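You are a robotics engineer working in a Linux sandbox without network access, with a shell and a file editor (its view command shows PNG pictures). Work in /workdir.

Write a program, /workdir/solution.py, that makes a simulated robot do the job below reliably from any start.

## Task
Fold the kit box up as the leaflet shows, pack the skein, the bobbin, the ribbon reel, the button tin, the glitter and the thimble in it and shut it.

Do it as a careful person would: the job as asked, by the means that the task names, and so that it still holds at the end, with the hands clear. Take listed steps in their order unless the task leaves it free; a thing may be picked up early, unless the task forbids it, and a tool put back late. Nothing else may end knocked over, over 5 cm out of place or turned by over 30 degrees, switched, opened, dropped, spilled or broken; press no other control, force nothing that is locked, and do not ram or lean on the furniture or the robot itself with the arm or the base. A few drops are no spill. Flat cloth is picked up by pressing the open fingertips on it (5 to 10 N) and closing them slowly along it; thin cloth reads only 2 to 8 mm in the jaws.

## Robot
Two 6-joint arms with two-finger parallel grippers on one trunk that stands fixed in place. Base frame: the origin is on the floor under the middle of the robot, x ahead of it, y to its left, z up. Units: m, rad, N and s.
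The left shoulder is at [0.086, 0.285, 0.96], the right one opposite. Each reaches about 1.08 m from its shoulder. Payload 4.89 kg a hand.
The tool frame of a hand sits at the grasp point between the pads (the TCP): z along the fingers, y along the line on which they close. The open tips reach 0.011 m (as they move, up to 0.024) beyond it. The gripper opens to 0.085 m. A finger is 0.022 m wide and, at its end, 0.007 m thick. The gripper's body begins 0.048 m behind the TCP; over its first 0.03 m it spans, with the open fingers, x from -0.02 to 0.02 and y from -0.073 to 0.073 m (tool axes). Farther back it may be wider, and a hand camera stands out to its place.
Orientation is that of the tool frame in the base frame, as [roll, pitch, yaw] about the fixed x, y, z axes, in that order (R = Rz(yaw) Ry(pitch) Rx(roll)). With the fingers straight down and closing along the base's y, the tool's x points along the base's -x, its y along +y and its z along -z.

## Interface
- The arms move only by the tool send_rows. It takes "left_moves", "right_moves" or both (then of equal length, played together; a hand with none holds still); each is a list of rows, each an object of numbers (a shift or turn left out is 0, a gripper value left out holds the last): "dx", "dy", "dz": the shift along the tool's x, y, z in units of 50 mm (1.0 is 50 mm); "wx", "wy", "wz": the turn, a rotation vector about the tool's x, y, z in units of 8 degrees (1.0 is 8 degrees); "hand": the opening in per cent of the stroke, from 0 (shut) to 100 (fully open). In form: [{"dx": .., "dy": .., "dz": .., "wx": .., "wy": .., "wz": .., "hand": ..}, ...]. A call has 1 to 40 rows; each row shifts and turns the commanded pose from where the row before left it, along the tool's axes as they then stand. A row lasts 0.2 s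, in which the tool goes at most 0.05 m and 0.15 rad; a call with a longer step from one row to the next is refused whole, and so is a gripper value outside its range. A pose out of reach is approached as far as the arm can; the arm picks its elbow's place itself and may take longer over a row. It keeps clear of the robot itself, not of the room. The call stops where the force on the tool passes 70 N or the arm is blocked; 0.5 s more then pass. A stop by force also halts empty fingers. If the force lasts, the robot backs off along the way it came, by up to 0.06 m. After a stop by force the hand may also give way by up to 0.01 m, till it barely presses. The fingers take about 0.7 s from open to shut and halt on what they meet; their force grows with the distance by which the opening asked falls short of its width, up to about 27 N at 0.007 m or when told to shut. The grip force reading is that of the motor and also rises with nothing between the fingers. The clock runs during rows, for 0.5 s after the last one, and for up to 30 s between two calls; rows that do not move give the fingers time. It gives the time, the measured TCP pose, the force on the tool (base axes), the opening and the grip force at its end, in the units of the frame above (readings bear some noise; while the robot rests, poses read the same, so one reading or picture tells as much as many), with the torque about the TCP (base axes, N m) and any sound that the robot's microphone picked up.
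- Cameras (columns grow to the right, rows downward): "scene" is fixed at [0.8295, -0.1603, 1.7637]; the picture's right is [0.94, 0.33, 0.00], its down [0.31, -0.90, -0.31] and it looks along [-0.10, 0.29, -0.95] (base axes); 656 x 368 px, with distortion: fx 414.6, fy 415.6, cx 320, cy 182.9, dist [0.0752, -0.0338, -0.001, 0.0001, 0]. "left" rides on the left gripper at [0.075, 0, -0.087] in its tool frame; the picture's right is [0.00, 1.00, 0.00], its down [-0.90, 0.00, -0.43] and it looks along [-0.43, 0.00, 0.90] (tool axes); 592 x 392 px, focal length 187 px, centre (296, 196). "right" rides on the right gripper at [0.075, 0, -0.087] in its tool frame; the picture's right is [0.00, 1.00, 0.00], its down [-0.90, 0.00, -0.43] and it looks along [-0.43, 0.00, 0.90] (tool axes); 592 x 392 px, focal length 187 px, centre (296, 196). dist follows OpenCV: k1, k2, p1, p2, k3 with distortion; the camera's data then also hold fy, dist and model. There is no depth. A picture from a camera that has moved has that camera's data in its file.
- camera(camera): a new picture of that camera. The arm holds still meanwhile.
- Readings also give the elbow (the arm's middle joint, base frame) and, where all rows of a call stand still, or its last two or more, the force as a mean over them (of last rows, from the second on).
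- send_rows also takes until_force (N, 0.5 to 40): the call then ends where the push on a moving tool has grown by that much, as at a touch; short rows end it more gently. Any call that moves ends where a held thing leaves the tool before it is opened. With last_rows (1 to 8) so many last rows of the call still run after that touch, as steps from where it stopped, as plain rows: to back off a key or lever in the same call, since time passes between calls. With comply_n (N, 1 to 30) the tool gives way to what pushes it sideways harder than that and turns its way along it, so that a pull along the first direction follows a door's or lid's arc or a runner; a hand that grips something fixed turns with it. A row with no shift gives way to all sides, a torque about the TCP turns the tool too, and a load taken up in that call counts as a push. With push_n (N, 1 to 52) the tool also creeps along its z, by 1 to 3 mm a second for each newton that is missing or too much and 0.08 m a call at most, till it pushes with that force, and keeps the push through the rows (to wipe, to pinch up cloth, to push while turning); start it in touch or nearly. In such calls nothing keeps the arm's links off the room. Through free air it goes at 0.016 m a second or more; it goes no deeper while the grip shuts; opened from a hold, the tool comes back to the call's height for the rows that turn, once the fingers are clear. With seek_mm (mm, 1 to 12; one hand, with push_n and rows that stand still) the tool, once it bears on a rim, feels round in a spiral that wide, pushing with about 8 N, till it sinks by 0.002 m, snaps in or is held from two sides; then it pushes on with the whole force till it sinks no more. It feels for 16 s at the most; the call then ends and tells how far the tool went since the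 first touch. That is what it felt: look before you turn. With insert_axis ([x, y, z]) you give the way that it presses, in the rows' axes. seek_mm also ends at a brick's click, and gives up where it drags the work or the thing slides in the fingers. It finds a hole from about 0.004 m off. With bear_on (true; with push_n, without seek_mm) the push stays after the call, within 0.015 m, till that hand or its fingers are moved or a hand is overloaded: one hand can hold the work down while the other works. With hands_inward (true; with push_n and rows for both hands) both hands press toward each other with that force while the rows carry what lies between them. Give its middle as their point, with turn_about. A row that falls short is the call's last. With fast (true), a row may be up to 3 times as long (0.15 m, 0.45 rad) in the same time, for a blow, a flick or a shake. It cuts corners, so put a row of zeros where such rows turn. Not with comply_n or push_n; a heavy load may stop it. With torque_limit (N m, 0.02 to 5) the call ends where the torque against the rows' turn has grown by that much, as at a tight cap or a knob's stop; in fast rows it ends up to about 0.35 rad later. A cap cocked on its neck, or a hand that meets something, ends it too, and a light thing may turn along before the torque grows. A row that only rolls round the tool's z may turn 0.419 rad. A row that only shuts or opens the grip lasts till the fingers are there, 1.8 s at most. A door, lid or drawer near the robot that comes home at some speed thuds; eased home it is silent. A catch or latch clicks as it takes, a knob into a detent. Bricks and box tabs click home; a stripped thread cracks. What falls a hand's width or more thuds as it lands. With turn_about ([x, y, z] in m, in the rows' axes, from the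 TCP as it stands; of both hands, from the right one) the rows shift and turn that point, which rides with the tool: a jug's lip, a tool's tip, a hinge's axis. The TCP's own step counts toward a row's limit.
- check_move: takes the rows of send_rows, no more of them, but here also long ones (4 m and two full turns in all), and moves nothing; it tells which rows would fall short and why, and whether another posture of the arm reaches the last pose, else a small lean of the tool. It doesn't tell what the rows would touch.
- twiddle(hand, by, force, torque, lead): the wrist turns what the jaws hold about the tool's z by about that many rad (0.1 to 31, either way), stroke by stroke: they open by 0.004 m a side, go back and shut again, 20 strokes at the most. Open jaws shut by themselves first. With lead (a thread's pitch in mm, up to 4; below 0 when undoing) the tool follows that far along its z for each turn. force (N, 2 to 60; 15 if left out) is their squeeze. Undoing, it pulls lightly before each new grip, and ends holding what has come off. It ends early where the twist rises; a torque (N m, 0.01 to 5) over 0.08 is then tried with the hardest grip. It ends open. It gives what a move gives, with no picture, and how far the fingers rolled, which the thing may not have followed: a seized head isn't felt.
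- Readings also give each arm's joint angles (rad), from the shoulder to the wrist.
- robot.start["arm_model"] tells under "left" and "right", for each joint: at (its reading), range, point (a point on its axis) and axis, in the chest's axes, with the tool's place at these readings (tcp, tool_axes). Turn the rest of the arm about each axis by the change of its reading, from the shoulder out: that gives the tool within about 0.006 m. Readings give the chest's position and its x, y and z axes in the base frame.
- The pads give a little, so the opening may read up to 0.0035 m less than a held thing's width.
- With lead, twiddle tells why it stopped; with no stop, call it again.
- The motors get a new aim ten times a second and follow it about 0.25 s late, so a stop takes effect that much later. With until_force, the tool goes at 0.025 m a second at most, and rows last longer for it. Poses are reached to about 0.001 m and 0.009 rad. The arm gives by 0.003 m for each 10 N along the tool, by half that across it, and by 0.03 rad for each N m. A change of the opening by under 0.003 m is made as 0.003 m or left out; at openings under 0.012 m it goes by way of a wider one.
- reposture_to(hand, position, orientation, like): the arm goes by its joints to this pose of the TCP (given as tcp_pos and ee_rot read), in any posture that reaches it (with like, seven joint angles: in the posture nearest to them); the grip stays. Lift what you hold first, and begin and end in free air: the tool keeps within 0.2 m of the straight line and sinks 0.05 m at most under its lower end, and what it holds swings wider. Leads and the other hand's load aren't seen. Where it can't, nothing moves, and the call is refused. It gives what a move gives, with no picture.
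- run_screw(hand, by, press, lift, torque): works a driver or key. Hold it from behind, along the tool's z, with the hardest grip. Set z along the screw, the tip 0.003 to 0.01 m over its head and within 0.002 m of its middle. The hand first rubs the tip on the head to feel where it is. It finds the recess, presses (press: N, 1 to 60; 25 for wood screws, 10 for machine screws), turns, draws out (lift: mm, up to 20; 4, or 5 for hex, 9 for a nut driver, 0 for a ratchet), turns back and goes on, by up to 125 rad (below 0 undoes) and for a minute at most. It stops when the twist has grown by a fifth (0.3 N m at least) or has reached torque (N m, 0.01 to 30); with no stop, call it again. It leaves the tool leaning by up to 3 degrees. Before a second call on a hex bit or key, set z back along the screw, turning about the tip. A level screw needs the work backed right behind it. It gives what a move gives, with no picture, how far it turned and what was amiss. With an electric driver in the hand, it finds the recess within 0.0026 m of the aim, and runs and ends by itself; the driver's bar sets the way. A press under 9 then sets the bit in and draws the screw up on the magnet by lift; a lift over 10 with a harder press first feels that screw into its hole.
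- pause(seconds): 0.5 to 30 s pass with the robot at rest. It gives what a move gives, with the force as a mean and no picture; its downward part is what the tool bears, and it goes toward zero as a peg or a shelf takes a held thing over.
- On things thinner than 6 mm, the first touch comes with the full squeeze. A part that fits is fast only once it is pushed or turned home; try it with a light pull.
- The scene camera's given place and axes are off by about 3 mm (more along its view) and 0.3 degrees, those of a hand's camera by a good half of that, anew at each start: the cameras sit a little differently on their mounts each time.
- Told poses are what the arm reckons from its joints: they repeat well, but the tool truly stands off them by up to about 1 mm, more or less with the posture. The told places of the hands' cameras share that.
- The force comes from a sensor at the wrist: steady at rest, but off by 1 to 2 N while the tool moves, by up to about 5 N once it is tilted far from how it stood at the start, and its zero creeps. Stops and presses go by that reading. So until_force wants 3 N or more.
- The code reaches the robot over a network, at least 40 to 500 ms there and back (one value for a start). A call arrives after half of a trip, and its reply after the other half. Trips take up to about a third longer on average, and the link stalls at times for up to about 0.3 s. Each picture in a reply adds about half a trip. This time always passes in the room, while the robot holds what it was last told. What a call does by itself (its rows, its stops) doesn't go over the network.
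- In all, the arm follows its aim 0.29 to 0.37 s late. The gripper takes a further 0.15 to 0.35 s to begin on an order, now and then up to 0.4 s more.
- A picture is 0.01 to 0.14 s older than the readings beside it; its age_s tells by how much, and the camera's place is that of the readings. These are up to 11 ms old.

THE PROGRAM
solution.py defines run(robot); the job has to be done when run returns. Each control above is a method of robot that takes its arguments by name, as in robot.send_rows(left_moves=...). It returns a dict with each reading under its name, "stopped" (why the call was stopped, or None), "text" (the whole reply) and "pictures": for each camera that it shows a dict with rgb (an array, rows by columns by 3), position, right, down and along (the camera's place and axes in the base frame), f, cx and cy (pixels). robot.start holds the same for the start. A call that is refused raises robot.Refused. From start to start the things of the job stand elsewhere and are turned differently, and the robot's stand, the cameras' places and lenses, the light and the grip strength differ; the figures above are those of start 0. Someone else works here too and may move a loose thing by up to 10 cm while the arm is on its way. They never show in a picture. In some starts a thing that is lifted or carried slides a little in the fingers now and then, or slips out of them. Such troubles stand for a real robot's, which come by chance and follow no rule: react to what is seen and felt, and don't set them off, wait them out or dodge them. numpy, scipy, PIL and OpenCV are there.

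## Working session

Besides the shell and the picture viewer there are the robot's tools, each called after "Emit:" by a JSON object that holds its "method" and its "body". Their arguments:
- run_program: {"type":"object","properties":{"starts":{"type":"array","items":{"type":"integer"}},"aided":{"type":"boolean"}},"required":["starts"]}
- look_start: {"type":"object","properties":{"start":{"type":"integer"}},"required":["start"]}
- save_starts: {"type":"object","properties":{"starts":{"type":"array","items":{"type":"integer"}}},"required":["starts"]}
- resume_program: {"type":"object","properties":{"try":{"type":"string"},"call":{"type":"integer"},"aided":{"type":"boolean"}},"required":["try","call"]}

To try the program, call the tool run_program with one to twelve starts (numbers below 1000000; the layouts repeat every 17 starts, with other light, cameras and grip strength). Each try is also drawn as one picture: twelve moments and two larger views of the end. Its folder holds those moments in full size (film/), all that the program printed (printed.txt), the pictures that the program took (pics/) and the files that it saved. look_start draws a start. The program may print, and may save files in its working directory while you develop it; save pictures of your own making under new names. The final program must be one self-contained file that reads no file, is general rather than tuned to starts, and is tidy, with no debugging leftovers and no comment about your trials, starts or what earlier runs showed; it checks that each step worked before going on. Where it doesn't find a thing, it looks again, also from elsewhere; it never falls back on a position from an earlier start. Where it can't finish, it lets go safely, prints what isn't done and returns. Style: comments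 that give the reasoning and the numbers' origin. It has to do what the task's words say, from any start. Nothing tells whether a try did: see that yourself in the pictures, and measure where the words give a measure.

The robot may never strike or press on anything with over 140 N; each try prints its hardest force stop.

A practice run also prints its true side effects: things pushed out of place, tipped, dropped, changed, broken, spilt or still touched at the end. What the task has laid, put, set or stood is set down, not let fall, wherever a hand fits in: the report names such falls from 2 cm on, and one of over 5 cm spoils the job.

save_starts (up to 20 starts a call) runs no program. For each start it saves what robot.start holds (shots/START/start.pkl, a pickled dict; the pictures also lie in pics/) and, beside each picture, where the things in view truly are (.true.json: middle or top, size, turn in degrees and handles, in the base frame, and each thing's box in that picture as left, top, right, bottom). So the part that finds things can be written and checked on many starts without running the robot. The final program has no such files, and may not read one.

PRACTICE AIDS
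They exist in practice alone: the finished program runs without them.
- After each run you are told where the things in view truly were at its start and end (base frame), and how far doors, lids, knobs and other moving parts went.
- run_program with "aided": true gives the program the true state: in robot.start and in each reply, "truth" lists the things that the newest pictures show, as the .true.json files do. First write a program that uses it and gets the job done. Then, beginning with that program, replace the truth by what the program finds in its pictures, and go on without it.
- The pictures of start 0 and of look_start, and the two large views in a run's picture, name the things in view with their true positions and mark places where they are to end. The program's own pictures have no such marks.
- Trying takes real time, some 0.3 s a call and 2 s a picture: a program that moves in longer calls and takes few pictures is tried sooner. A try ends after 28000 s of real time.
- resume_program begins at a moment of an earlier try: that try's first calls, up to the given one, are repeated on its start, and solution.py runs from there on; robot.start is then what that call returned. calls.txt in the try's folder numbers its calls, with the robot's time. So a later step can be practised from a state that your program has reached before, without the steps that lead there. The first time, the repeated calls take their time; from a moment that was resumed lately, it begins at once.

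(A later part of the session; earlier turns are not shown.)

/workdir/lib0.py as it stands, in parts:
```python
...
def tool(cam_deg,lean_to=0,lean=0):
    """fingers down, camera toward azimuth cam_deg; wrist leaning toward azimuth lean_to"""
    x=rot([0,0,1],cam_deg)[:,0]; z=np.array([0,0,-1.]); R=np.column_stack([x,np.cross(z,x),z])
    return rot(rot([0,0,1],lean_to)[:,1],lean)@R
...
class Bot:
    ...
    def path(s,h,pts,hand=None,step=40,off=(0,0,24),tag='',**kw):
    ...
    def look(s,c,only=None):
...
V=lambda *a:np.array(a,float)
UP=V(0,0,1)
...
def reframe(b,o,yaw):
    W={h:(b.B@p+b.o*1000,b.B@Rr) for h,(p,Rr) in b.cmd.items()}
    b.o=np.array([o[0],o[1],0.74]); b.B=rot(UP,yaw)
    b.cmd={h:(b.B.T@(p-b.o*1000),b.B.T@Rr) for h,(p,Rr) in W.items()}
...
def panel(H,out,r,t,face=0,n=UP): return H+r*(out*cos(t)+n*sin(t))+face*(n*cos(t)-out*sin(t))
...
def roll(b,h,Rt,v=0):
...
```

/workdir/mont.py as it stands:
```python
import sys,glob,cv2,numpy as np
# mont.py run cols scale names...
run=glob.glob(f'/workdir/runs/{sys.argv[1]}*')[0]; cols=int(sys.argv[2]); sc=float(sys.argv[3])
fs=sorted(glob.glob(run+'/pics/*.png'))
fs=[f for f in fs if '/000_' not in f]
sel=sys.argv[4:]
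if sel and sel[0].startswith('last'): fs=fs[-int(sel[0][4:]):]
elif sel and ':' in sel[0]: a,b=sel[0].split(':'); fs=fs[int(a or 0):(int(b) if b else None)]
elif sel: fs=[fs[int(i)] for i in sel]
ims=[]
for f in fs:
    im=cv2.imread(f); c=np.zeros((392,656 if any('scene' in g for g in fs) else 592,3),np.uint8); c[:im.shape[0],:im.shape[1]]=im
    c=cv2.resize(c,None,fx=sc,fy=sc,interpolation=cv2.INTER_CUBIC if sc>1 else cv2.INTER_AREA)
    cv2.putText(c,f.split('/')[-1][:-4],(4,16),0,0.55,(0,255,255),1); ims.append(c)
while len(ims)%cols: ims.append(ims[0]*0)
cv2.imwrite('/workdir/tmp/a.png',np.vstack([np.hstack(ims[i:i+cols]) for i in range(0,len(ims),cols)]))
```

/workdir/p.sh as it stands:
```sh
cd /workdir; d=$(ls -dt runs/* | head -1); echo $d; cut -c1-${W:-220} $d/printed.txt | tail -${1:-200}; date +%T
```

View /workdir/tmp/a.png

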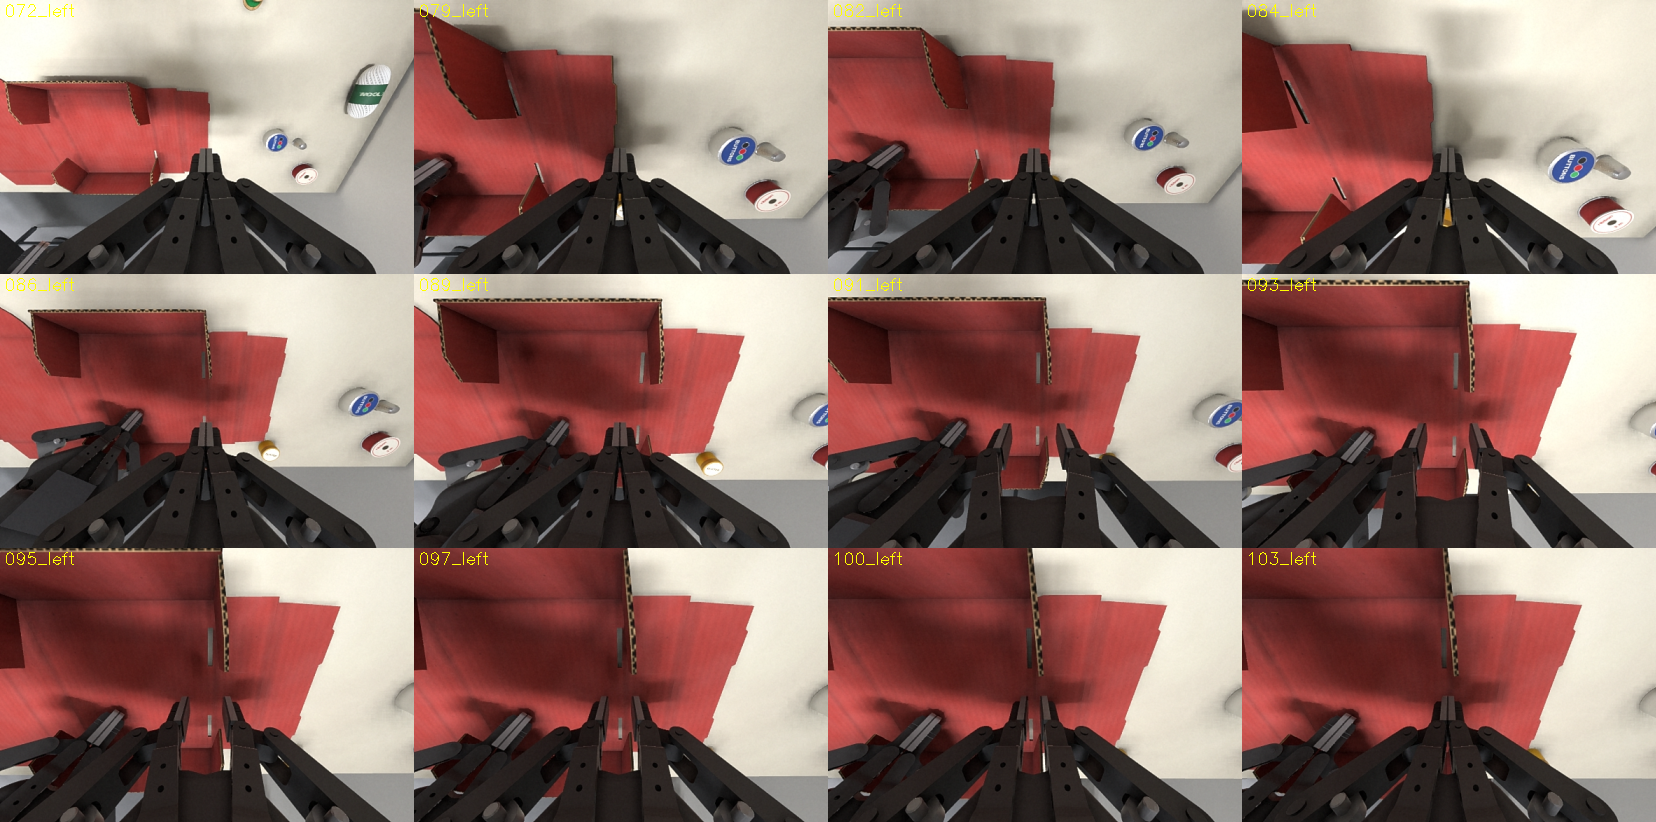

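```bash
cd /workdir; W=150 ./p.sh | head -20
```

```text
runs/010_start0
4 hold l tip [ 1.3 30.2  5.8] F [-5.2 -2.2 26.3] w 0.0  
6 ear-11 r tip [ 57.7 -62.3  19.2] F [1.7 0.7 0.4] w 0.0  
7 held r tip [ 57.6 -62.4  19.2] F [1.3 0.8 0.9] w 0.0  
10 ear-1-1 r tip [-56.9 -62.   17.3] F [-0.2  0.6  1.1] w 0.0  
11 held r tip [-56.9 -62.1  16.9] F [0.  0.5 0.9] w 0.0  
16 look left BOX [0. 0. 1.] y90.0 t0; left back ear=83; left side=73; right front ear=84; left front ear=82
frame [626.7 153.1] 0.03
18 hold r tip [-29.5 -25.1   7. ] F [-3.6 -2.9 22.1] w 0.0  
20 bite l tip [191.9   0.8  -0.1] F [10.  -0.3  1.5] w 0.0  
21 pry l tip [185.3   1.1  34.2] F [ 5.9 -0.2  0. ] w 0.0  
22 look left BOX [0.3 0.9 1. ] y90.0 t0; inner wall=8; left back ear=83; wall top=9; left side=73; front wall=11; right back ear=84; left front ear=82
23 pry l tip [164.4   0.8  66.6] F [ 0.1  0.1 -0.4] w 0.0  
24 look left BOX [0.3 0.9 1. ] y90.0 t0; left back ear=83; left side=73; inner wall=-1; wall top=-1; front wall=1; right back ear=84; left front ear=8
25 out l tip [203.2   0.6   5.7] F [-0.2 -0.1  0.5] w 0.0  
26 look left BOX [0.3 0.9 1. ] y90.0 t0; inner wall=-1; left back ear=83; wall top=-1; left side=73; front wall=1; right back ear=84; left front ear=8
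27 up l tip [77.4  0.3 91.7] F [ 0.5 -0.5  0.3] w 0.0  
28 look left BOX [0.3 0.9 1. ] y90.0 t0; left back ear=83; left side=73; left front ear=82; right front ear=84; right back ear=84; front wall=1; wall 
29 over l tip [46.2  0.3 61. ] F [-0.  -0.1  0.9] w 0.0  
30 look left BOX [0.3 0.9 1. ] y90.0 t0; left back ear=83; left side=73; left front ear=82; right front ear=84; front wall=1; right back ear=84; wall 
```

```bash
cd /workdir; cat >> lib0.py <<'EOF'
def front(b,h,Rt,v=0):
    H=V(86.5,v,1.5); out=V(1,0,0); H1=V(140,v,1.5)
    off=V(0,-7*np.sign(Rt[:,1]@out),24)
    E=V(192,v,0); pen=7.5
    b.path(h,[(E+out*7+UP*80,Rt),E+out*7+UP*6],off=off,hand=0,tag=None)
    b.path(h,[E+out*6-UP*1.5,E+out*2-UP*1.5,E-out*pen-UP*1.5],step=4,off=off,tag='bite')
    b.path(h,[panel(H1,out,52-pen,t,-2.5) for t in np.linspace(0,30,7)[1:]],off=off,tag='pry'); b.look(h)
    b.path(h,[panel(H1,out,52-pen,t,-2.5) for t in np.linspace(30,62,6)[1:]],off=off,tag='pry'); b.look(h)
    b.path(h,[panel(H1,out,60,62,-2),panel(H1,out,62,28),V(202,v,4)],off=off,step=20,tag='out'); b.look(h)
    r=102
    for ts in ((8,14,20,26,32),(38,44,50,56,62),(68,74,80,86,92,98,104)):
        b.path(h,[panel(H,out,r-(t>20)*3,t,-1.5)-UP*min(14,panel(H,out,r,t)[2]-5) for t in ts],off=off,step=20,tag='up'); b.look(h)
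    T=V(86.5,v,53)
    b.path(h,[panel(T,UP,42,t,-1.5,-out) for t in np.arange(40,81,10)],off=off,step=20,tag='over'); b.look(h)
    return off
_look=Bot.look
def look2(s,c,only=('wall','left side','right side')):
    r=s.r.camera(camera=c); s.n+=1
    T=r.get('truth') or []; T=T.get('things',T) if isinstance(T,dict) else T
    out=[f"{t['name'][8:]}={t['now']:.0f}" for t in T if 'now' in t and abs(t['now'])>0.6 and any(o in t['name'] for o in s.only)]
    out+=[f"BOX {s.B.T@(np.array(t['centre'])-s.o)*1000} y{t['yaw']} t{t['tilt']}" for t in T if t['name']=='kit box']
    print(s.n,'  look',c,'; '.join(sorted(out))); return r
Bot.look=look2; Bot.only=('',)
EOF
cat lib0.py > solution.py
cat >> solution.py <<'EOF'
def run(robot):
    b=Bot(robot); reframe(b,(0.6267,0.1531),0); b.only=('wall','side')
    front(b,L,tool(90))
    roll(b,L,tool(90))
    b.look('scene')
EOF
grep -n . runs/010_start0/calls.txt | sed -n '52,60p'
```

```text
52:52 119.0 s send_rows
53:53 121.2 s send_rows
54:54 121.2 s camera
55:55 123.9 s send_rows
56:56 125.0 s send_rows
57:57 126.5 s send_rows
58:58 128.3 s send_rows
59:59 130.2 s send_rows
60:60 130.3 s camera
```

Emit:
{"method": "resume_program", "body": {"try": "runs/010_start0", "call": 56, "aided": true}}

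```text
start 0: the program ran to its end; ended at 163 s after 33 calls; force stops 0; side effects: kit box is still touched; picture: runs/011_start0/film.png
truly, at the start (base frame, m): kit box middle [0.626, 0.231, 0.741], turned 103.0 degrees; skein middle [1.079, 0.239, 0.756], turned -86.0 degrees; kit box inside top [0.625, 0.231, 0.743], turned 103.0 degrees; bobbin middle [0.88, 0.362, 0.753], turned 143.0 degrees; ribbon reel middle [1.035, 0.065, 0.749], turned 67.0 degrees; button tin middle [0.951, 0.15, 0.75], turned -91.0 degrees; glitter middle [0.825, 0.07, 0.752], turned -24.0 degrees; thimble middle [1.004, 0.141, 0.751], turned 42.0 degrees; leaflet middle [0.735, 0.502, 0.873], turned 2.0 degrees; kit box left back ear middle [0.544, 0.092, 0.741], turned to 0.0 degrees (shut 90.0, open 0.0); kit box right side middle [0.6, 0.345, 0.741], turned to 0.0 degrees (shut 90.0, open 0.0); kit box left lid wing middle [0.433, 0.077, 0.741], turned to 0.0 degrees (shut 90.0, open 0.0); kit box right front ear middle [0.71, 0.371, 0.741], turned to -0.0 degrees (shut 90.0, open 0.0); kit box right back ear middle [0.491, 0.32, 0.741], turned to 0.0 degrees (shut 90.0, open 0.0); kit box left side middle [0.653, 0.117, 0.741], turned to 0.0 degrees (shut 90.0, open 0.0); kit box front wall middle [0.736, 0.257, 0.741], turned to -0.0 degrees (shut 90.0, open 0.0)
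truly, at the end (base frame, m): kit box middle [0.631, 0.155, 0.741], turned 90.0 degrees; skein middle [1.079, 0.239, 0.756], turned -86.0 degrees; kit box inside top [0.629, 0.155, 0.743], turned 90.0 degrees; bobbin middle [0.88, 0.362, 0.753], turned 143.0 degrees; ribbon reel middle [1.035, 0.065, 0.749], turned 67.0 degrees; button tin middle [0.951, 0.15, 0.75], turned -91.0 degrees; glitter middle [0.828, 0.053, 0.752], turned -14.0 degrees; thimble middle [1.004, 0.141, 0.751], turned 42.0 degrees; kit box inner wall middle [0.745, 0.155, 0.81], turned to 50.8 degrees (shut 90.0, open 0.0); kit box left back ear middle [0.544, 0.085, 0.773], turned to 82.7 degrees (shut 90.0, open 0.0); kit box left side middle [0.631, 0.058, 0.766], turned to 76.6 degrees (shut 90.0, open 0.0); kit box back wall middle [0.519, 0.155, 0.741], turned to 0.0 degrees (shut 90.0, open 0.0); kit box front wall middle [0.734, 0.155, 0.761], turned to 50.3 degrees (shut 90.0, open 0.0); kit box left front ear middle [0.718, 0.086, 0.773], turned to 82.2 degrees (shut 90.0, open 0.0); kit box right front ear middle [0.717, 0.224, 0.773], turned to 84.2 degrees (shut 90.0, open 0.0); kit box right back ear middle [0.544, 0.224, 0.772], turned to 83.3 degrees (shut 90.0, open 0.0)
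truly, parts that move: kit box left back ear turns from 90 (shut) to 0 (open) degrees: 0 at the start, 0 to 147.9 on the way, 82.7 at the end; kit box right side turns from 90 (shut) to 0 (open) degrees: 0 at the start, 0 to 74.5 on the way, 74.5 at the end; kit box left lid wing turns from 90 (shut) to 0 (open) degrees: 0 at the start, 0 to 0 on the way, 0 at the end; kit box right front ear turns from 90 (shut) to 0 (open) degrees: -0 at the start, -0 to 104.4 on the way, 84.2 at the end; kit box right back ear turns from 90 (shut) to 0 (open) degrees: 0 at the start, 0 to 83.5 on the way, 83.3 at the end; kit box left side turns from 90 (shut) to 0 (open) degrees: 0 at the start, 0 to 80 on the way, 76.6 at the end; kit box front wall turns from 90 (shut) to 0 (open) degrees: -0 at the start, -0.1 to 93.4 on the way, 50.3 at the end; kit box back wall turns from 90 (shut) to 0 (open) degrees: 0.1 at the start, 0 to 0.1 on the way, 0 at the end
 0.0  
3 pry l tip [185.1   1.1  23.6] F [12.6  1.2  2.5] w 0.0  
4   look left BOX [-0.7  0.9  1. ] y90.0 t0; front wall=1; inner wall=13; left side=73; wall top=13
5 pry l tip [166.8   1.1  43.6] F [8.4 1.5 7.4] w 0.0  
6   look left BOX [-0.7  0.9  1. ] y90.0 t0; inner wall=39; left side=73; wall top=20
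7 out l tip [202.4  -0.4   4.1] F [-0.3 -0.4  0.6] w 0.0  
8   look left BOX [-0.7  0.9  1. ] y90.0 t0; inner wall=14; left side=73; right side=74; wall top=4
9 up l tip [173.4   0.2  39.7] F [4.  0.6 1.7] w 0.0  
10   look left BOX [-0.7  0.9  1. ] y90.0 t0; front wall=6; inner wall=38; left side=73; wall top=18
11 up l tip [134.7  -0.1  74.2] F [ 2.8 -0.8  0.3] w 0.0  
12   look left BOX [-0.7  0.9  1. ] y90.0 t0; front wall=37; inner wall=38; left side=73; wall top=19
13 up l tip [64.  -0.3 83.9] F [1.4 0.  1.7] w 0.0  
14   look left BOX [-0.7  0.9  1. ] y90.0 t0; front wall=86; inner wall=32; left side=73; wall top=16
15 over l tip [46.7 -0.3 66.6] F [ 0.4 -0.3 10.8] w 0.0  
16   look left BOX [-0.7  0.9  1. ] y90.0 t0; front wall=93; inner wall=53; left side=76; wall top=20
17 open l tip [74.3 -0.4 61.4] F [-0.6 -0.4  7. ] w 0.0444  
18   look left BOX [-0.7  0.9  1. ] y90.0 t0; front wall=93; inner wall=61; left side=77; wall top=20
19 down30 l tip [72.2 -0.5 37.7] F [ 0.5 -0.3  9.8] w 0.0472  
20   look left BOX [-0.7  0.9  1. ] y90.0 t0; front wall=87; inner wall=81; left side=79; wall top=14
21 down54 l tip [76.8 -0.8 27.3] F [-0.1 -0.2  8.6] w 0.0424  
22   look left BOX [-0.7  0.9  1. ] y90.0 t0; front wall=87; inner wall=80; left side=78; wall top=14
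23 down72 l tip [77.3 -0.8 23.2] F [-7.8 -0.9 10.8] w 0.0432  
24   look left BOX [0.3 0.9 1. ] y90.0 t0; front wall=87; inner wall=83; left side=79; wall top=14
25 down90 l tip [80.2 -1.2 21.1] F [-3.9  0.2  6.8] w 0.044 STOP ['stopped in row 3 (left hand): the held thing left the tool; the commanded pose is now the measured one']
26   look left BOX [2.3 0.9 1. ] y90.0 t0; front wall=86; inner wall=84; left side=79; wall top=15
27 pinch l tip [83.1 -0.7 19.1] F [-5.9 -1.   9.8] w 0.0444  
28 held l tip [83.2 -1.  18.3] F [-4.5 -1.5  7.3] w 0.0444  
29   look left BOX [5.3 1.9 1. ] y90.0 t0; front wall=86; inner wall=87; left side=80; wall top=14
30  l tip [83.2 -1.  18.8] F [-0.4  0.1  1.3] w 0.044  
32   look left BOX [4.3 1.9 1. ] y90.0 t0; front wall=51; inner wall=51; left side=77; wall top=8
33   look scene BOX [4.3 1.9 1. ] y90.0 t0; front wall=50; inner wall=51; left side=77; wall top=8
```

```bash
cd /workdir; W=170 ./p.sh | head -14; python3 mont.py 011 4 0.7 last13
```

```text
runs/011_start0
2 bite l tip [190.6   1.1  -0.1] F [15.   0.5  0.6] w 0.0  
3 pry l tip [185.1   1.1  23.6] F [12.6  1.2  2.5] w 0.0  
4   look left BOX [-0.7  0.9  1. ] y90.0 t0; front wall=1; inner wall=13; left side=73; wall top=13
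5 pry l tip [166.8   1.1  43.6] F [8.4 1.5 7.4] w 0.0  
6   look left BOX [-0.7  0.9  1. ] y90.0 t0; inner wall=39; left side=73; wall top=20
7 out l tip [202.4  -0.4   4.1] F [-0.3 -0.4  0.6] w 0.0  
8   look left BOX [-0.7  0.9  1. ] y90.0 t0; inner wall=14; left side=73; right side=74; wall top=4
9 up l tip [173.4   0.2  39.7] F [4.  0.6 1.7] w 0.0  
10   look left BOX [-0.7  0.9  1. ] y90.0 t0; front wall=6; inner wall=38; left side=73; wall top=18
11 up l tip [134.7  -0.1  74.2] F [ 2.8 -0.8  0.3] w 0.0  
12   look left BOX [-0.7  0.9  1. ] y90.0 t0; front wall=37; inner wall=38; left side=73; wall top=19
13 up l tip [64.  -0.3 83.9] F [1.4 0.  1.7] w 0.0  
14   look left BOX [-0.7  0.9  1. ] y90.0 t0; front wall=86; inner wall=32; left side=73; wall top=16
```

View /workdir/tmp/a.png

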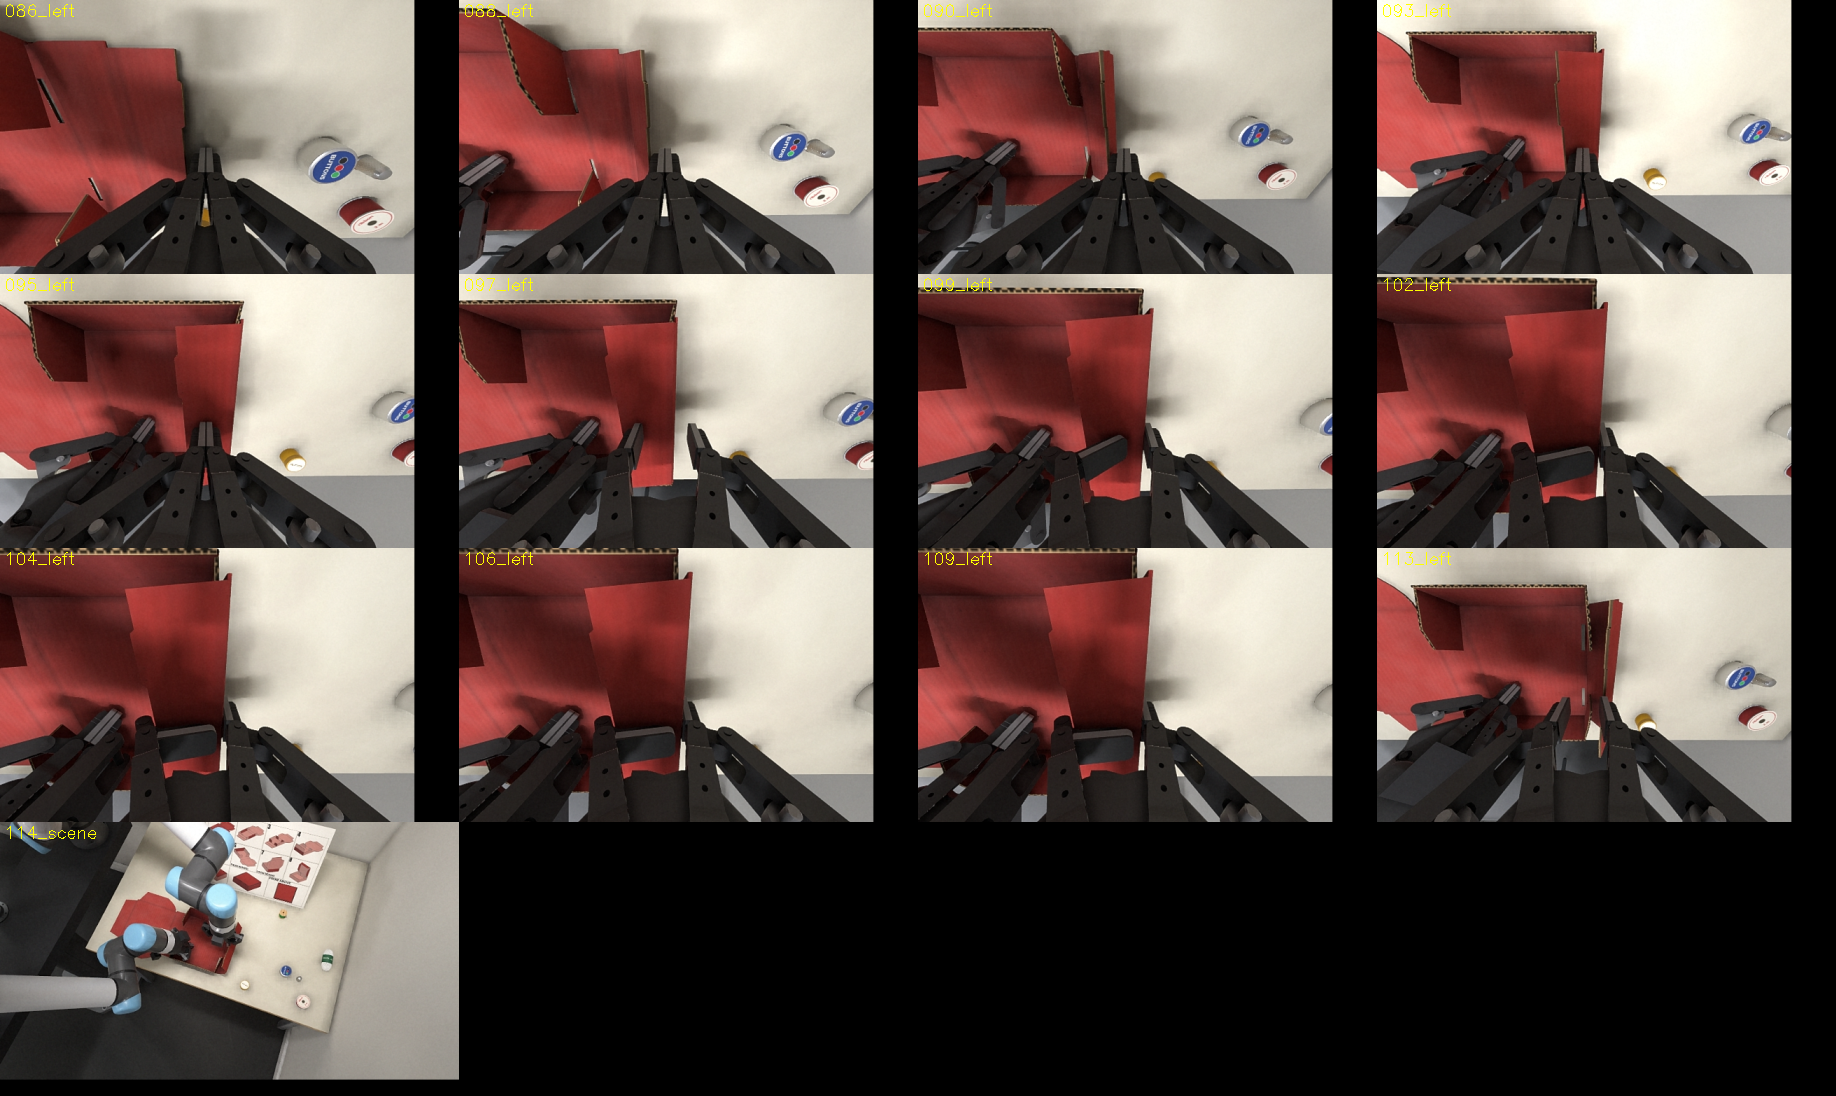

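```bash
cd /workdir; ls; ls runs; cat lib0.py; echo ------; diff lib0.py solution.py; cat tools.py kin.py mont.py p.sh
```

```text
kin.py
lib0.py
mont.py
p.sh
pics
runs
shots
solution.py
start0
tmp
tools.py
002_start0
003_start0
004_start0
005_start0
006_start0
007_start0
008_start0
009_start0
010_start0
011_start0
import numpy as np, cv2, math, pickle
from scipy.spatial.transform import Rotation as Rot
np.set_printoptions(suppress=True,precision=1,linewidth=200)
def unit(v):
    v=np.asarray(v,float); return v/np.linalg.norm(v)
def rot(axis,deg): return Rot.from_rotvec(unit(axis)*np.radians(deg)).as_matrix()
def tool(cam_deg,lean_to=0,lean=0):
    """fingers down, camera toward azimuth cam_deg; wrist leaning toward azimuth lean_to"""
    x=rot([0,0,1],cam_deg)[:,0]; z=np.array([0,0,-1.]); R=np.column_stack([x,np.cross(z,x),z])
    return rot(rot([0,0,1],lean_to)[:,1],lean)@R
def sin(d): return math.sin(math.radians(d))
def cos(d): return math.cos(math.radians(d))
class Bot:
    def __init__(s,robot,o=(0.626,0.231),yaw=13.2):
        s.r=robot; s.last=robot.start; s.o=np.array([o[0],o[1],0.74]); s.B=rot([0,0,1],yaw); s.n=0
        if 'left_tcp_pos' not in s.last: s.last=robot.pause(seconds=0.5)
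        s.cmd={h:s.pose(h) for h in ('left','right')}
    def pose(s,h):
        R=Rot.from_euler('xyz',s.last[h+'_ee_rot']).as_matrix(); p=np.array(s.last[h+'_tcp_pos'])
        return s.B.T@(p-s.o)*1000, s.B.T@R
    def tip(s,h,off=(0,0,24)):
        p,R=s.pose(h); return p+R@np.array(off)
    def F(s,h): return s.B.T@np.array(s.last[h+'_ft_force'])
    def rows(s,p,R,p1,R1,step=40,turn=0.13):
        rv=Rot.from_matrix(R.T@R1).as_rotvec()
        n=max(1,math.ceil(np.linalg.norm(p1-p)/step),math.ceil(np.linalg.norm(rv)/turn))
        out=[]
        for i in range(n):
            Ri=R@Rot.from_rotvec(rv*i/n).as_matrix()
            d=Ri.T@((p1-p)/n)/50; w=np.degrees(rv/n)/8
            out.append(dict(dx=d[0],dy=d[1],dz=d[2],wx=w[0],wy=w[1],wz=w[2]))
        return out
    def send(s,h,rows,end,**kw):
        for i in range(0,len(rows),40):
            s.last=s.r.send_rows(**{h+'_moves':[{k:float(v) for k,v in r.items()} for r in rows[i:i+40]]},**kw); s.n+=1
            if s.last['stopped']: break
        s.cmd[h]=s.pose(h) if s.last['stopped'] or 'push_n' in kw else end
        return s.last
    def say(s,h,tag='',off=(0,0,24)):
        ex=[l[:150] for l in s.last['text'].split('\n') if not l.startswith(('left','right','chest','time_s')) and 'as much as was asked' not in l]
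        print(s.n,tag,h[0],'tip',s.tip(h,off),'F',s.F(h),'w',s.last[h+'_width'],'STOP' if s.last['stopped'] else '',ex or '')
    def path(s,h,pts,hand=None,step=40,off=(0,0,24),tag='',**kw):
        p,R=s.cmd[h]; rows=[]
        for q in pts:
            if isinstance(q,tuple) and len(q)==2: p1,R1=q
            else: p1,R1=q,R
            p1=np.array(p1,float)-R1@np.array(off,float)
            rows+=s.rows(p,R,p1,R1,step); p,R=p1,R1
        if hand is not None: rows[0]['hand']=hand
        s.send(h,rows,(p,R),**kw)
        if tag is not None: s.say(h,tag,off)
    def go(s,h,p1,R1=None,**kw):
        s.path(h,[(p1,s.cmd[h][1] if R1 is None else R1)],**kw)
    def by(s,h,d,step=40,hand=None,tag='',**kw):
        p,R=s.cmd[h]; e=(p+np.array(d,float),R); rows=s.rows(p,R,*e,step)
        if hand is not None: rows[0]['hand']=hand
        s.send(h,rows,e,**kw)
        if tag is not None: s.say(h,tag)
    def look(s,c,only=None):
        r=s.r.camera(camera=c); s.n+=1
        T=r.get('truth') or []
        if isinstance(T,dict): T=T.get('things',T)
        out=[]
        for t in T:
            if 'now' in t and abs(t['now'])>0.6: out.append(f"{t['name'][8:]}={t['now']:.0f}")
            elif t['name']=='kit box': out.append(f"BOX {s.B.T@(np.array(t['centre'])-s.o)*1000} y{t['yaw']} t{t['tilt']}")
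        print(s.n,'look',c,'; '.join(out)); return r
L,R='left','right'
V=lambda *a:np.array(a,float)
UP=V(0,0,1)
def az(v): return math.degrees(math.atan2(v[1],v[0]))
def reframe(b,o,yaw):
    W={h:(b.B@p+b.o*1000,b.B@Rr) for h,(p,Rr) in b.cmd.items()}
    b.o=np.array([o[0],o[1],0.74]); b.B=rot(UP,yaw)
    b.cmd={h:(b.B.T@(p-b.o*1000),b.B.T@Rr) for h,(p,Rr) in W.items()}
def reloc(b,c='scene'):
    T=b.look(c)['truth']; T=T.get('things',T) if isinstance(T,dict) else T
    box=[t for t in T if t['name']=='kit box'][0]; A=[V(0,0)]; P=[V(*box['centre'][:2])]
    for t in T:
        k={'kit box right side':(0,91.5),'kit box left side':(0,-91.5),'kit box front wall':(86.5,0),'kit box back wall':(-86.5,0)}.get(t['name'])
        if k: A.append(V(*k)/1000); P.append(V(*t['pivot'][:2]))
    A=np.array(A); P=np.array(P); a=A-A.mean(0); p=P-P.mean(0)
    y=math.degrees(math.atan2((a[:,0]*p[:,1]-a[:,1]*p[:,0]).sum(),(a*p).sum())) if len(A)>2 else box['yaw']-90
    y=(y+box['yaw']-90)/2
    o=P.mean(0)-rot(UP,y)[:2,:2]@A.mean(0); reframe(b,o,y); print('frame',np.round(o*1000,1),round(y,2))
def reach(w): return 24-57.2+math.sqrt(57.5**2-(w/2-5.5)**2)
def wait(b,h,t): b.last=b.r.pause(seconds=t); b.n+=1; b.say(h,'held')
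def hold(b,h,uv,Rt,z=3):
    drop=abs(Rt[2,0])*11+abs(Rt[2,1])*7
    b.path(h,[(V(*uv,90),Rt),(V(*uv,z+drop+6),Rt)],hand=0,tag=None)
    b.go(h,V(*uv,z+drop-12),step=9,tag='hold')
def up(b,h,z=110):
    p=b.cmd[h][0]+b.cmd[h][1]@V(0,0,24); b.go(h,V(p[0],p[1],z),tag=None)
def panel(H,out,r,t,face=0,n=UP): return H+r*(out*cos(t)+n*sin(t))+face*(n*cos(t)-out*sin(t))
def pry(b,h,H,out,r,Rt,pen=7.5,to=50):
    off=V(0,0,24)-11*np.sign(Rt[:,0]@out)*V(1,0,0)
    E=panel(H,out,r,0); E[2]=0
    b.path(h,[(E+out*7+UP*80,Rt),E+out*7+UP*6],off=off,hand=0,tag=None)
    b.path(h,[E+out*6-UP*1.5,E+out*2-UP*1.5,E-out*pen-UP*1.5],step=4,off=off,tag='bite')
    b.path(h,[panel(H,out,r-pen,t,-2.5) for t in np.linspace(0,to,11)[1:]],off=off,tag='pry')
    return off
def over(b,h,H,out,r,off,t0,t1,rho,secs):
    P=[panel(H,out,r+8,52,-2),panel(H,out,r+10,t0)+V(0,0,-4),panel(H,out,r+10,t0)*V(1,1,0)+V(0,0,5)]
    for t in np.arange(t0,t1,7).tolist()+[t1]:
        q=panel(H,out,r,t,-1.5)-UP*(r-rho) if t<90 else panel(H,out,rho,t,-1.5)
        q[2]=max(q[2],4); P.append(q)
    b.path(h,P,off=off,step=20,tag='over'); wait(b,h,secs)
    b.path(h,[panel(H,out,rho,t,-2) for t in np.arange(t1,90,-15)]+[panel(H,out,rho,90,-25),panel(H,out,rho,90,-25)+UP*50],off=off,step=20,tag=None)
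def side(b,h,s,Rt,u=0):
    H=V(u,s*91.5,1.5); out=V(0,s,0)
    off=pry(b,h,H,out,50.7,Rt); over(b,h,H,out,50.7,off,20,137,41,5)
def support(Rt,d):
    return 11*abs(Rt[:,0]@d)+7.5*abs(Rt[:,1]@d)
def ear(b,h,s,e,Rt,t1=150,secs=2):
    H=V(e*83,s*94,18); out=V(e,0,0); n=V(0,-s,0)
    def at(t,rho=38,gap=0):
        m=-(n*cos(t)-out*sin(t)); return panel(H,out,rho,t,0,n)+m*(1.5+gap+support(Rt,m))
    b.path(h,[(at(0,gap=16)+UP*70,Rt),at(0,gap=16)],tag=None)
    b.path(h,[at(t) for t in np.arange(0,t1+1,10)],tag=f'ear{s}{e}',step=12)
    b.look(h)
    wait(b,h,secs)
    b.path(h,[at(t) for t in np.arange(t1,75,-20)]+[at(70),at(70)+UP*70],tag=None,step=25)
    b.look(h)
def hpath(b,h,pts,tag=''):
    """pts: (tcp,R,opening mm), one row each (split if long)"""
    p,Rr=b.cmd[h]; rows=[]
    for p1,R1,w in pts:
        rs=b.rows(p,Rr,p1,R1,30); rs[0]['hand']=min(100,max(0,w/0.85)); rows+=rs; p,Rr=p1,R1
    b.send(h,rows,(p,Rr)); b.say(h,tag)
def front(b,h,Rt,v=0):
    H=V(86.5,v,1.5); out=V(1,0,0); r=105.5
    off=V(0,-7*np.sign(Rt[:,1]@out),24)
    E=V(192,v,0); pen=4.5
    b.path(h,[(E+out*7+UP*80,Rt),E+out*7+UP*6],off=off,hand=0,tag=None)
    b.path(h,[E+out*6-UP*1.5,E+out*2-UP*1.5,E-out*pen-UP*1.5],step=4,off=off,tag='bite')
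    b.path(h,[panel(H,out,r-pen,t,-2.5) for t in np.linspace(0,20,7)[1:]],off=off,tag='pry'); b.look(h)
    b.path(h,[panel(H,out,r-pen,t,-2.5) for t in np.linspace(20,42,6)[1:]],off=off,tag='pry'); b.look(h)
    b.path(h,[panel(H,out,r+8,42,-2),panel(H,out,r+10,18),V(202,v,6)],off=off,step=20,tag='out'); b.look(h)
    b.path(h,[panel(H,out,r,t,-1.5)-UP*min(14,panel(H,out,r,t)[2]-5) for t in np.arange(12,98,6)],off=off,step=20,tag='up'); b.look(h)
    T=V(86.5,v,53)
    b.path(h,[panel(T,UP,42,t,-1.5,-out) for t in np.arange(20,81,10)],off=off,step=20,tag='over'); b.look(h)
    return off
def roll(b,h,Rt,v=0):
    def at(uB,z,w): return (V(uB+w/2,v,z+reach(w)),Rt,w)
    hpath(b,h,[at(52.5,61,w) for w in (12,20,28,36,44,44)],'open'); b.look(h)
    def down(be):
        u=83-36*cos(be)-1.5*sin(be)-3*be/90; return at(u,53-36*sin(be)+1.5*cos(be),90-u+3*cos(be))
    for grp in ((0,10,20,30),(38,46,54),(60,66,72),(78,84,90)):
        hpath(b,h,[down(be) for be in grp],f'down{grp[-1]}'); b.look(h)
    hpath(b,h,[(V(83.2,v,17+24),Rt,0)],'pinch'); wait(b,h,2); b.look(h)
    b.by(h,[0,0,0],hand=40); up(b,h); b.look(h)
def front(b,h,Rt,v=0):
    H=V(86.5,v,1.5); out=V(1,0,0); H1=V(140,v,1.5)
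    off=V(0,-7*np.sign(Rt[:,1]@out),24)
    E=V(192,v,0); pen=7.5
    b.path(h,[(E+out*7+UP*80,Rt),E+out*7+UP*6],off=off,hand=0,tag=None)
    b.path(h,[E+out*6-UP*1.5,E+out*2-UP*1.5,E-out*pen-UP*1.5],step=4,off=off,tag='bite')
    b.path(h,[panel(H1,out,52-pen,t,-2.5) for t in np.linspace(0,30,7)[1:]],off=off,tag='pry'); b.look(h)
    b.path(h,[panel(H1,out,52-pen,t,-2.5) for t in np.linspace(30,62,6)[1:]],off=off,tag='pry'); b.look(h)
    b.path(h,[panel(H1,out,60,62,-2),panel(H1,out,62,28),V(202,v,4)],off=off,step=20,tag='out'); b.look(h)
    r=102
    for ts in ((8,14,20,26,32),(38,44,50,56,62),(68,74,80,86,92,98,104)):
        b.path(h,[panel(H,out,r-(t>20)*3,t,-1.5)-UP*min(14,panel(H,out,r,t)[2]-5) for t in ts],off=off,step=20,tag='up'); b.look(h)
    T=V(86.5,v,53)
    b.path(h,[panel(T,UP,42,t,-1.5,-out) for t in np.arange(40,81,10)],off=off,step=20,tag='over'); b.look(h)
    return off
_look=Bot.look
def look2(s,c,only=('wall','left side','right side')):
    r=s.r.camera(camera=c); s.n+=1
    T=r.get('truth') or []; T=T.get('things',T) if isinstance(T,dict) else T
    out=[f"{t['name'][8:]}={t['now']:.0f}" for t in T if 'now' in t and abs(t['now'])>0.6 and any(o in t['name'] for o in s.only)]
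    out+=[f"BOX {s.B.T@(np.array(t['centre'])-s.o)*1000} y{t['yaw']} t{t['tilt']}" for t in T if t['name']=='kit box']
    print(s.n,'  look',c,'; '.join(sorted(out))); return r
Bot.look=look2; Bot.only=('',)
------
174a175,179
> def run(robot):
>     b=Bot(robot); reframe(b,(0.6267,0.1531),0); b.only=('wall','side')
>     front(b,L,tool(90))
>     roll(b,L,tool(90))
>     b.look('scene')
import cv2,json,numpy as np
def load(p):
    c=json.load(open(p+'.json')); c={k:(np.array(v) if isinstance(v,list) else v) for k,v in c.items()}
    c['rgb']=cv2.imread(p+'.png')[:,:,::-1].copy(); return c
def project(c,P):
    d=P-c['position']; x=d@c['right']; y=d@c['down']; z=d@c['along']
    x=x/z; y=y/z
    if 'dist' in c:
        k1,k2,p1,p2,k3=c['dist']; r2=x*x+y*y; f=1+k1*r2+k2*r2*r2+k3*r2**3
        x,y=x*f+2*p1*x*y+p2*(r2+2*x*x), y*f+p1*(r2+2*y*y)+2*p2*x*y
    return np.stack([c['f']*x+c['cx'],c.get('fy',c['f'])*y+c['cy']],-1)
def rect(c,o,yaw,ur,vr,res,z):
    u=np.arange(ur[0],ur[1],res); v=np.arange(vr[1],vr[0],-res)
    U,V=np.meshgrid(u,v); cs,sn=np.cos(yaw),np.sin(yaw)
    P=np.stack([o[0]+U*cs-V*sn,o[1]+U*sn+V*cs,U*0+z],-1)
    m=(project(c,P)-0.5).astype(np.float32)
    return cv2.remap(c['rgb'],m[...,0],m[...,1],cv2.INTER_CUBIC)
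import numpy as np, math
from scipy.spatial.transform import Rotation as Rot
def ik(side,p,R):
    """p mm base frame. returns q(6), points"""
    m=np.array([1,-1. if side=='left' else 1,1])
    p=p*m; z=R[:,2]*m; x=R[:,0]*m
    base=np.array([60,-420,960.])
    W=p-242*z-base
    rho=math.hypot(W[0],W[1])
    if rho<140: return None
    q0=math.atan2(W[1],W[0])-math.asin(134/rho)
    er=np.array([math.cos(q0),math.sin(q0),0]); el=np.array([-er[1],er[0],0])
    d=np.cross(z,el); s=np.linalg.norm(d); d/=s
    w=W-100*d; r,h=w@er,w[2]; D=math.hypot(r,h)
    c=(D*D-425**2-392**2)/(2*425*392)
    if abs(c)>1: return None
    q2=math.acos(c); q1=math.atan2(r,h)-math.atan2(392*math.sin(q2),425+392*math.cos(q2))
    q3=q1+q2+math.atan2(d[2],d@er)
    q4=math.atan2(s,z@el)
    q5=math.atan2(np.cross(-d,x)@z,-d@x)
    return np.array([q0,q1,q2,q3,q4,q5])
if __name__=='__main__':
    import pickle
    for i in (0,5,13):
        d=pickle.load(open(f'shots/{i}/start.pkl','rb'))
        for h in ('left','right'):
            print(np.round(ik(h,np.array(d[h+'_tcp_pos'])*1000,Rot.from_euler('xyz',d[h+'_ee_rot']).as_matrix()),3),d[h+'_joint angles'])
    # check against the product of exponentials for a random posture
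    for h in ('left','right'):
        M=d['arm_model'][h]; q=np.array([0.3,0.5,0,1.2,2.1,1.1,-0.8]); p=np.array(M['tcp']); R=np.array(M['tool_axes']).T
        for j in range(6,-1,-1):
            if j==2: continue
            Q=Rot.from_rotvec(np.array(M['axis'][j])*(q[j]-M['at'][j])).as_matrix(); c=np.array(M['point'][j]); p=c+Q@(p-c); R=Q@R
        print(np.round(ik(h,(p+[0,0,0.96])*1000,R),3),q)
import sys,glob,cv2,numpy as np
# mont.py run cols scale names...
run=glob.glob(f'/workdir/runs/{sys.argv[1]}*')[0]; cols=int(sys.argv[2]); sc=float(sys.argv[3])
fs=sorted(glob.glob(run+'/pics/*.png'))
fs=[f for f in fs if '/000_' not in f]
sel=sys.argv[4:]
if sel and sel[0].startswith('last'): fs=fs[-int(sel[0][4:]):]
elif sel and ':' in sel[0]: a,b=sel[0].split(':'); fs=fs[int(a or 0):(int(b) if b else None)]
elif sel: fs=[fs[int(i)] for i in sel]
ims=[]
for f in fs:
    im=cv2.imread(f); c=np.zeros((392,656 if any('scene' in g for g in fs) else 592,3),np.uint8); c[:im.shape[0],:im.shape[1]]=im
    c=cv2.resize(c,None,fx=sc,fy=sc,interpolation=cv2.INTER_CUBIC if sc>1 else cv2.INTER_AREA)
    cv2.putText(c,f.split('/')[-1][:-4],(4,16),0,0.55,(0,255,255),1); ims.append(c)
while len(ims)%cols: ims.append(ims[0]*0)
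cv2.imwrite('/workdir/tmp/a.png',np.vstack([np.hstack(ims[i:i+cols]) for i in range(0,len(ims),cols)]))
cd /workdir; d=$(ls -dt runs/* | head -1); echo $d; cut -c1-${W:-220} $d/printed.txt | tail -${1:-200}; date +%T
```

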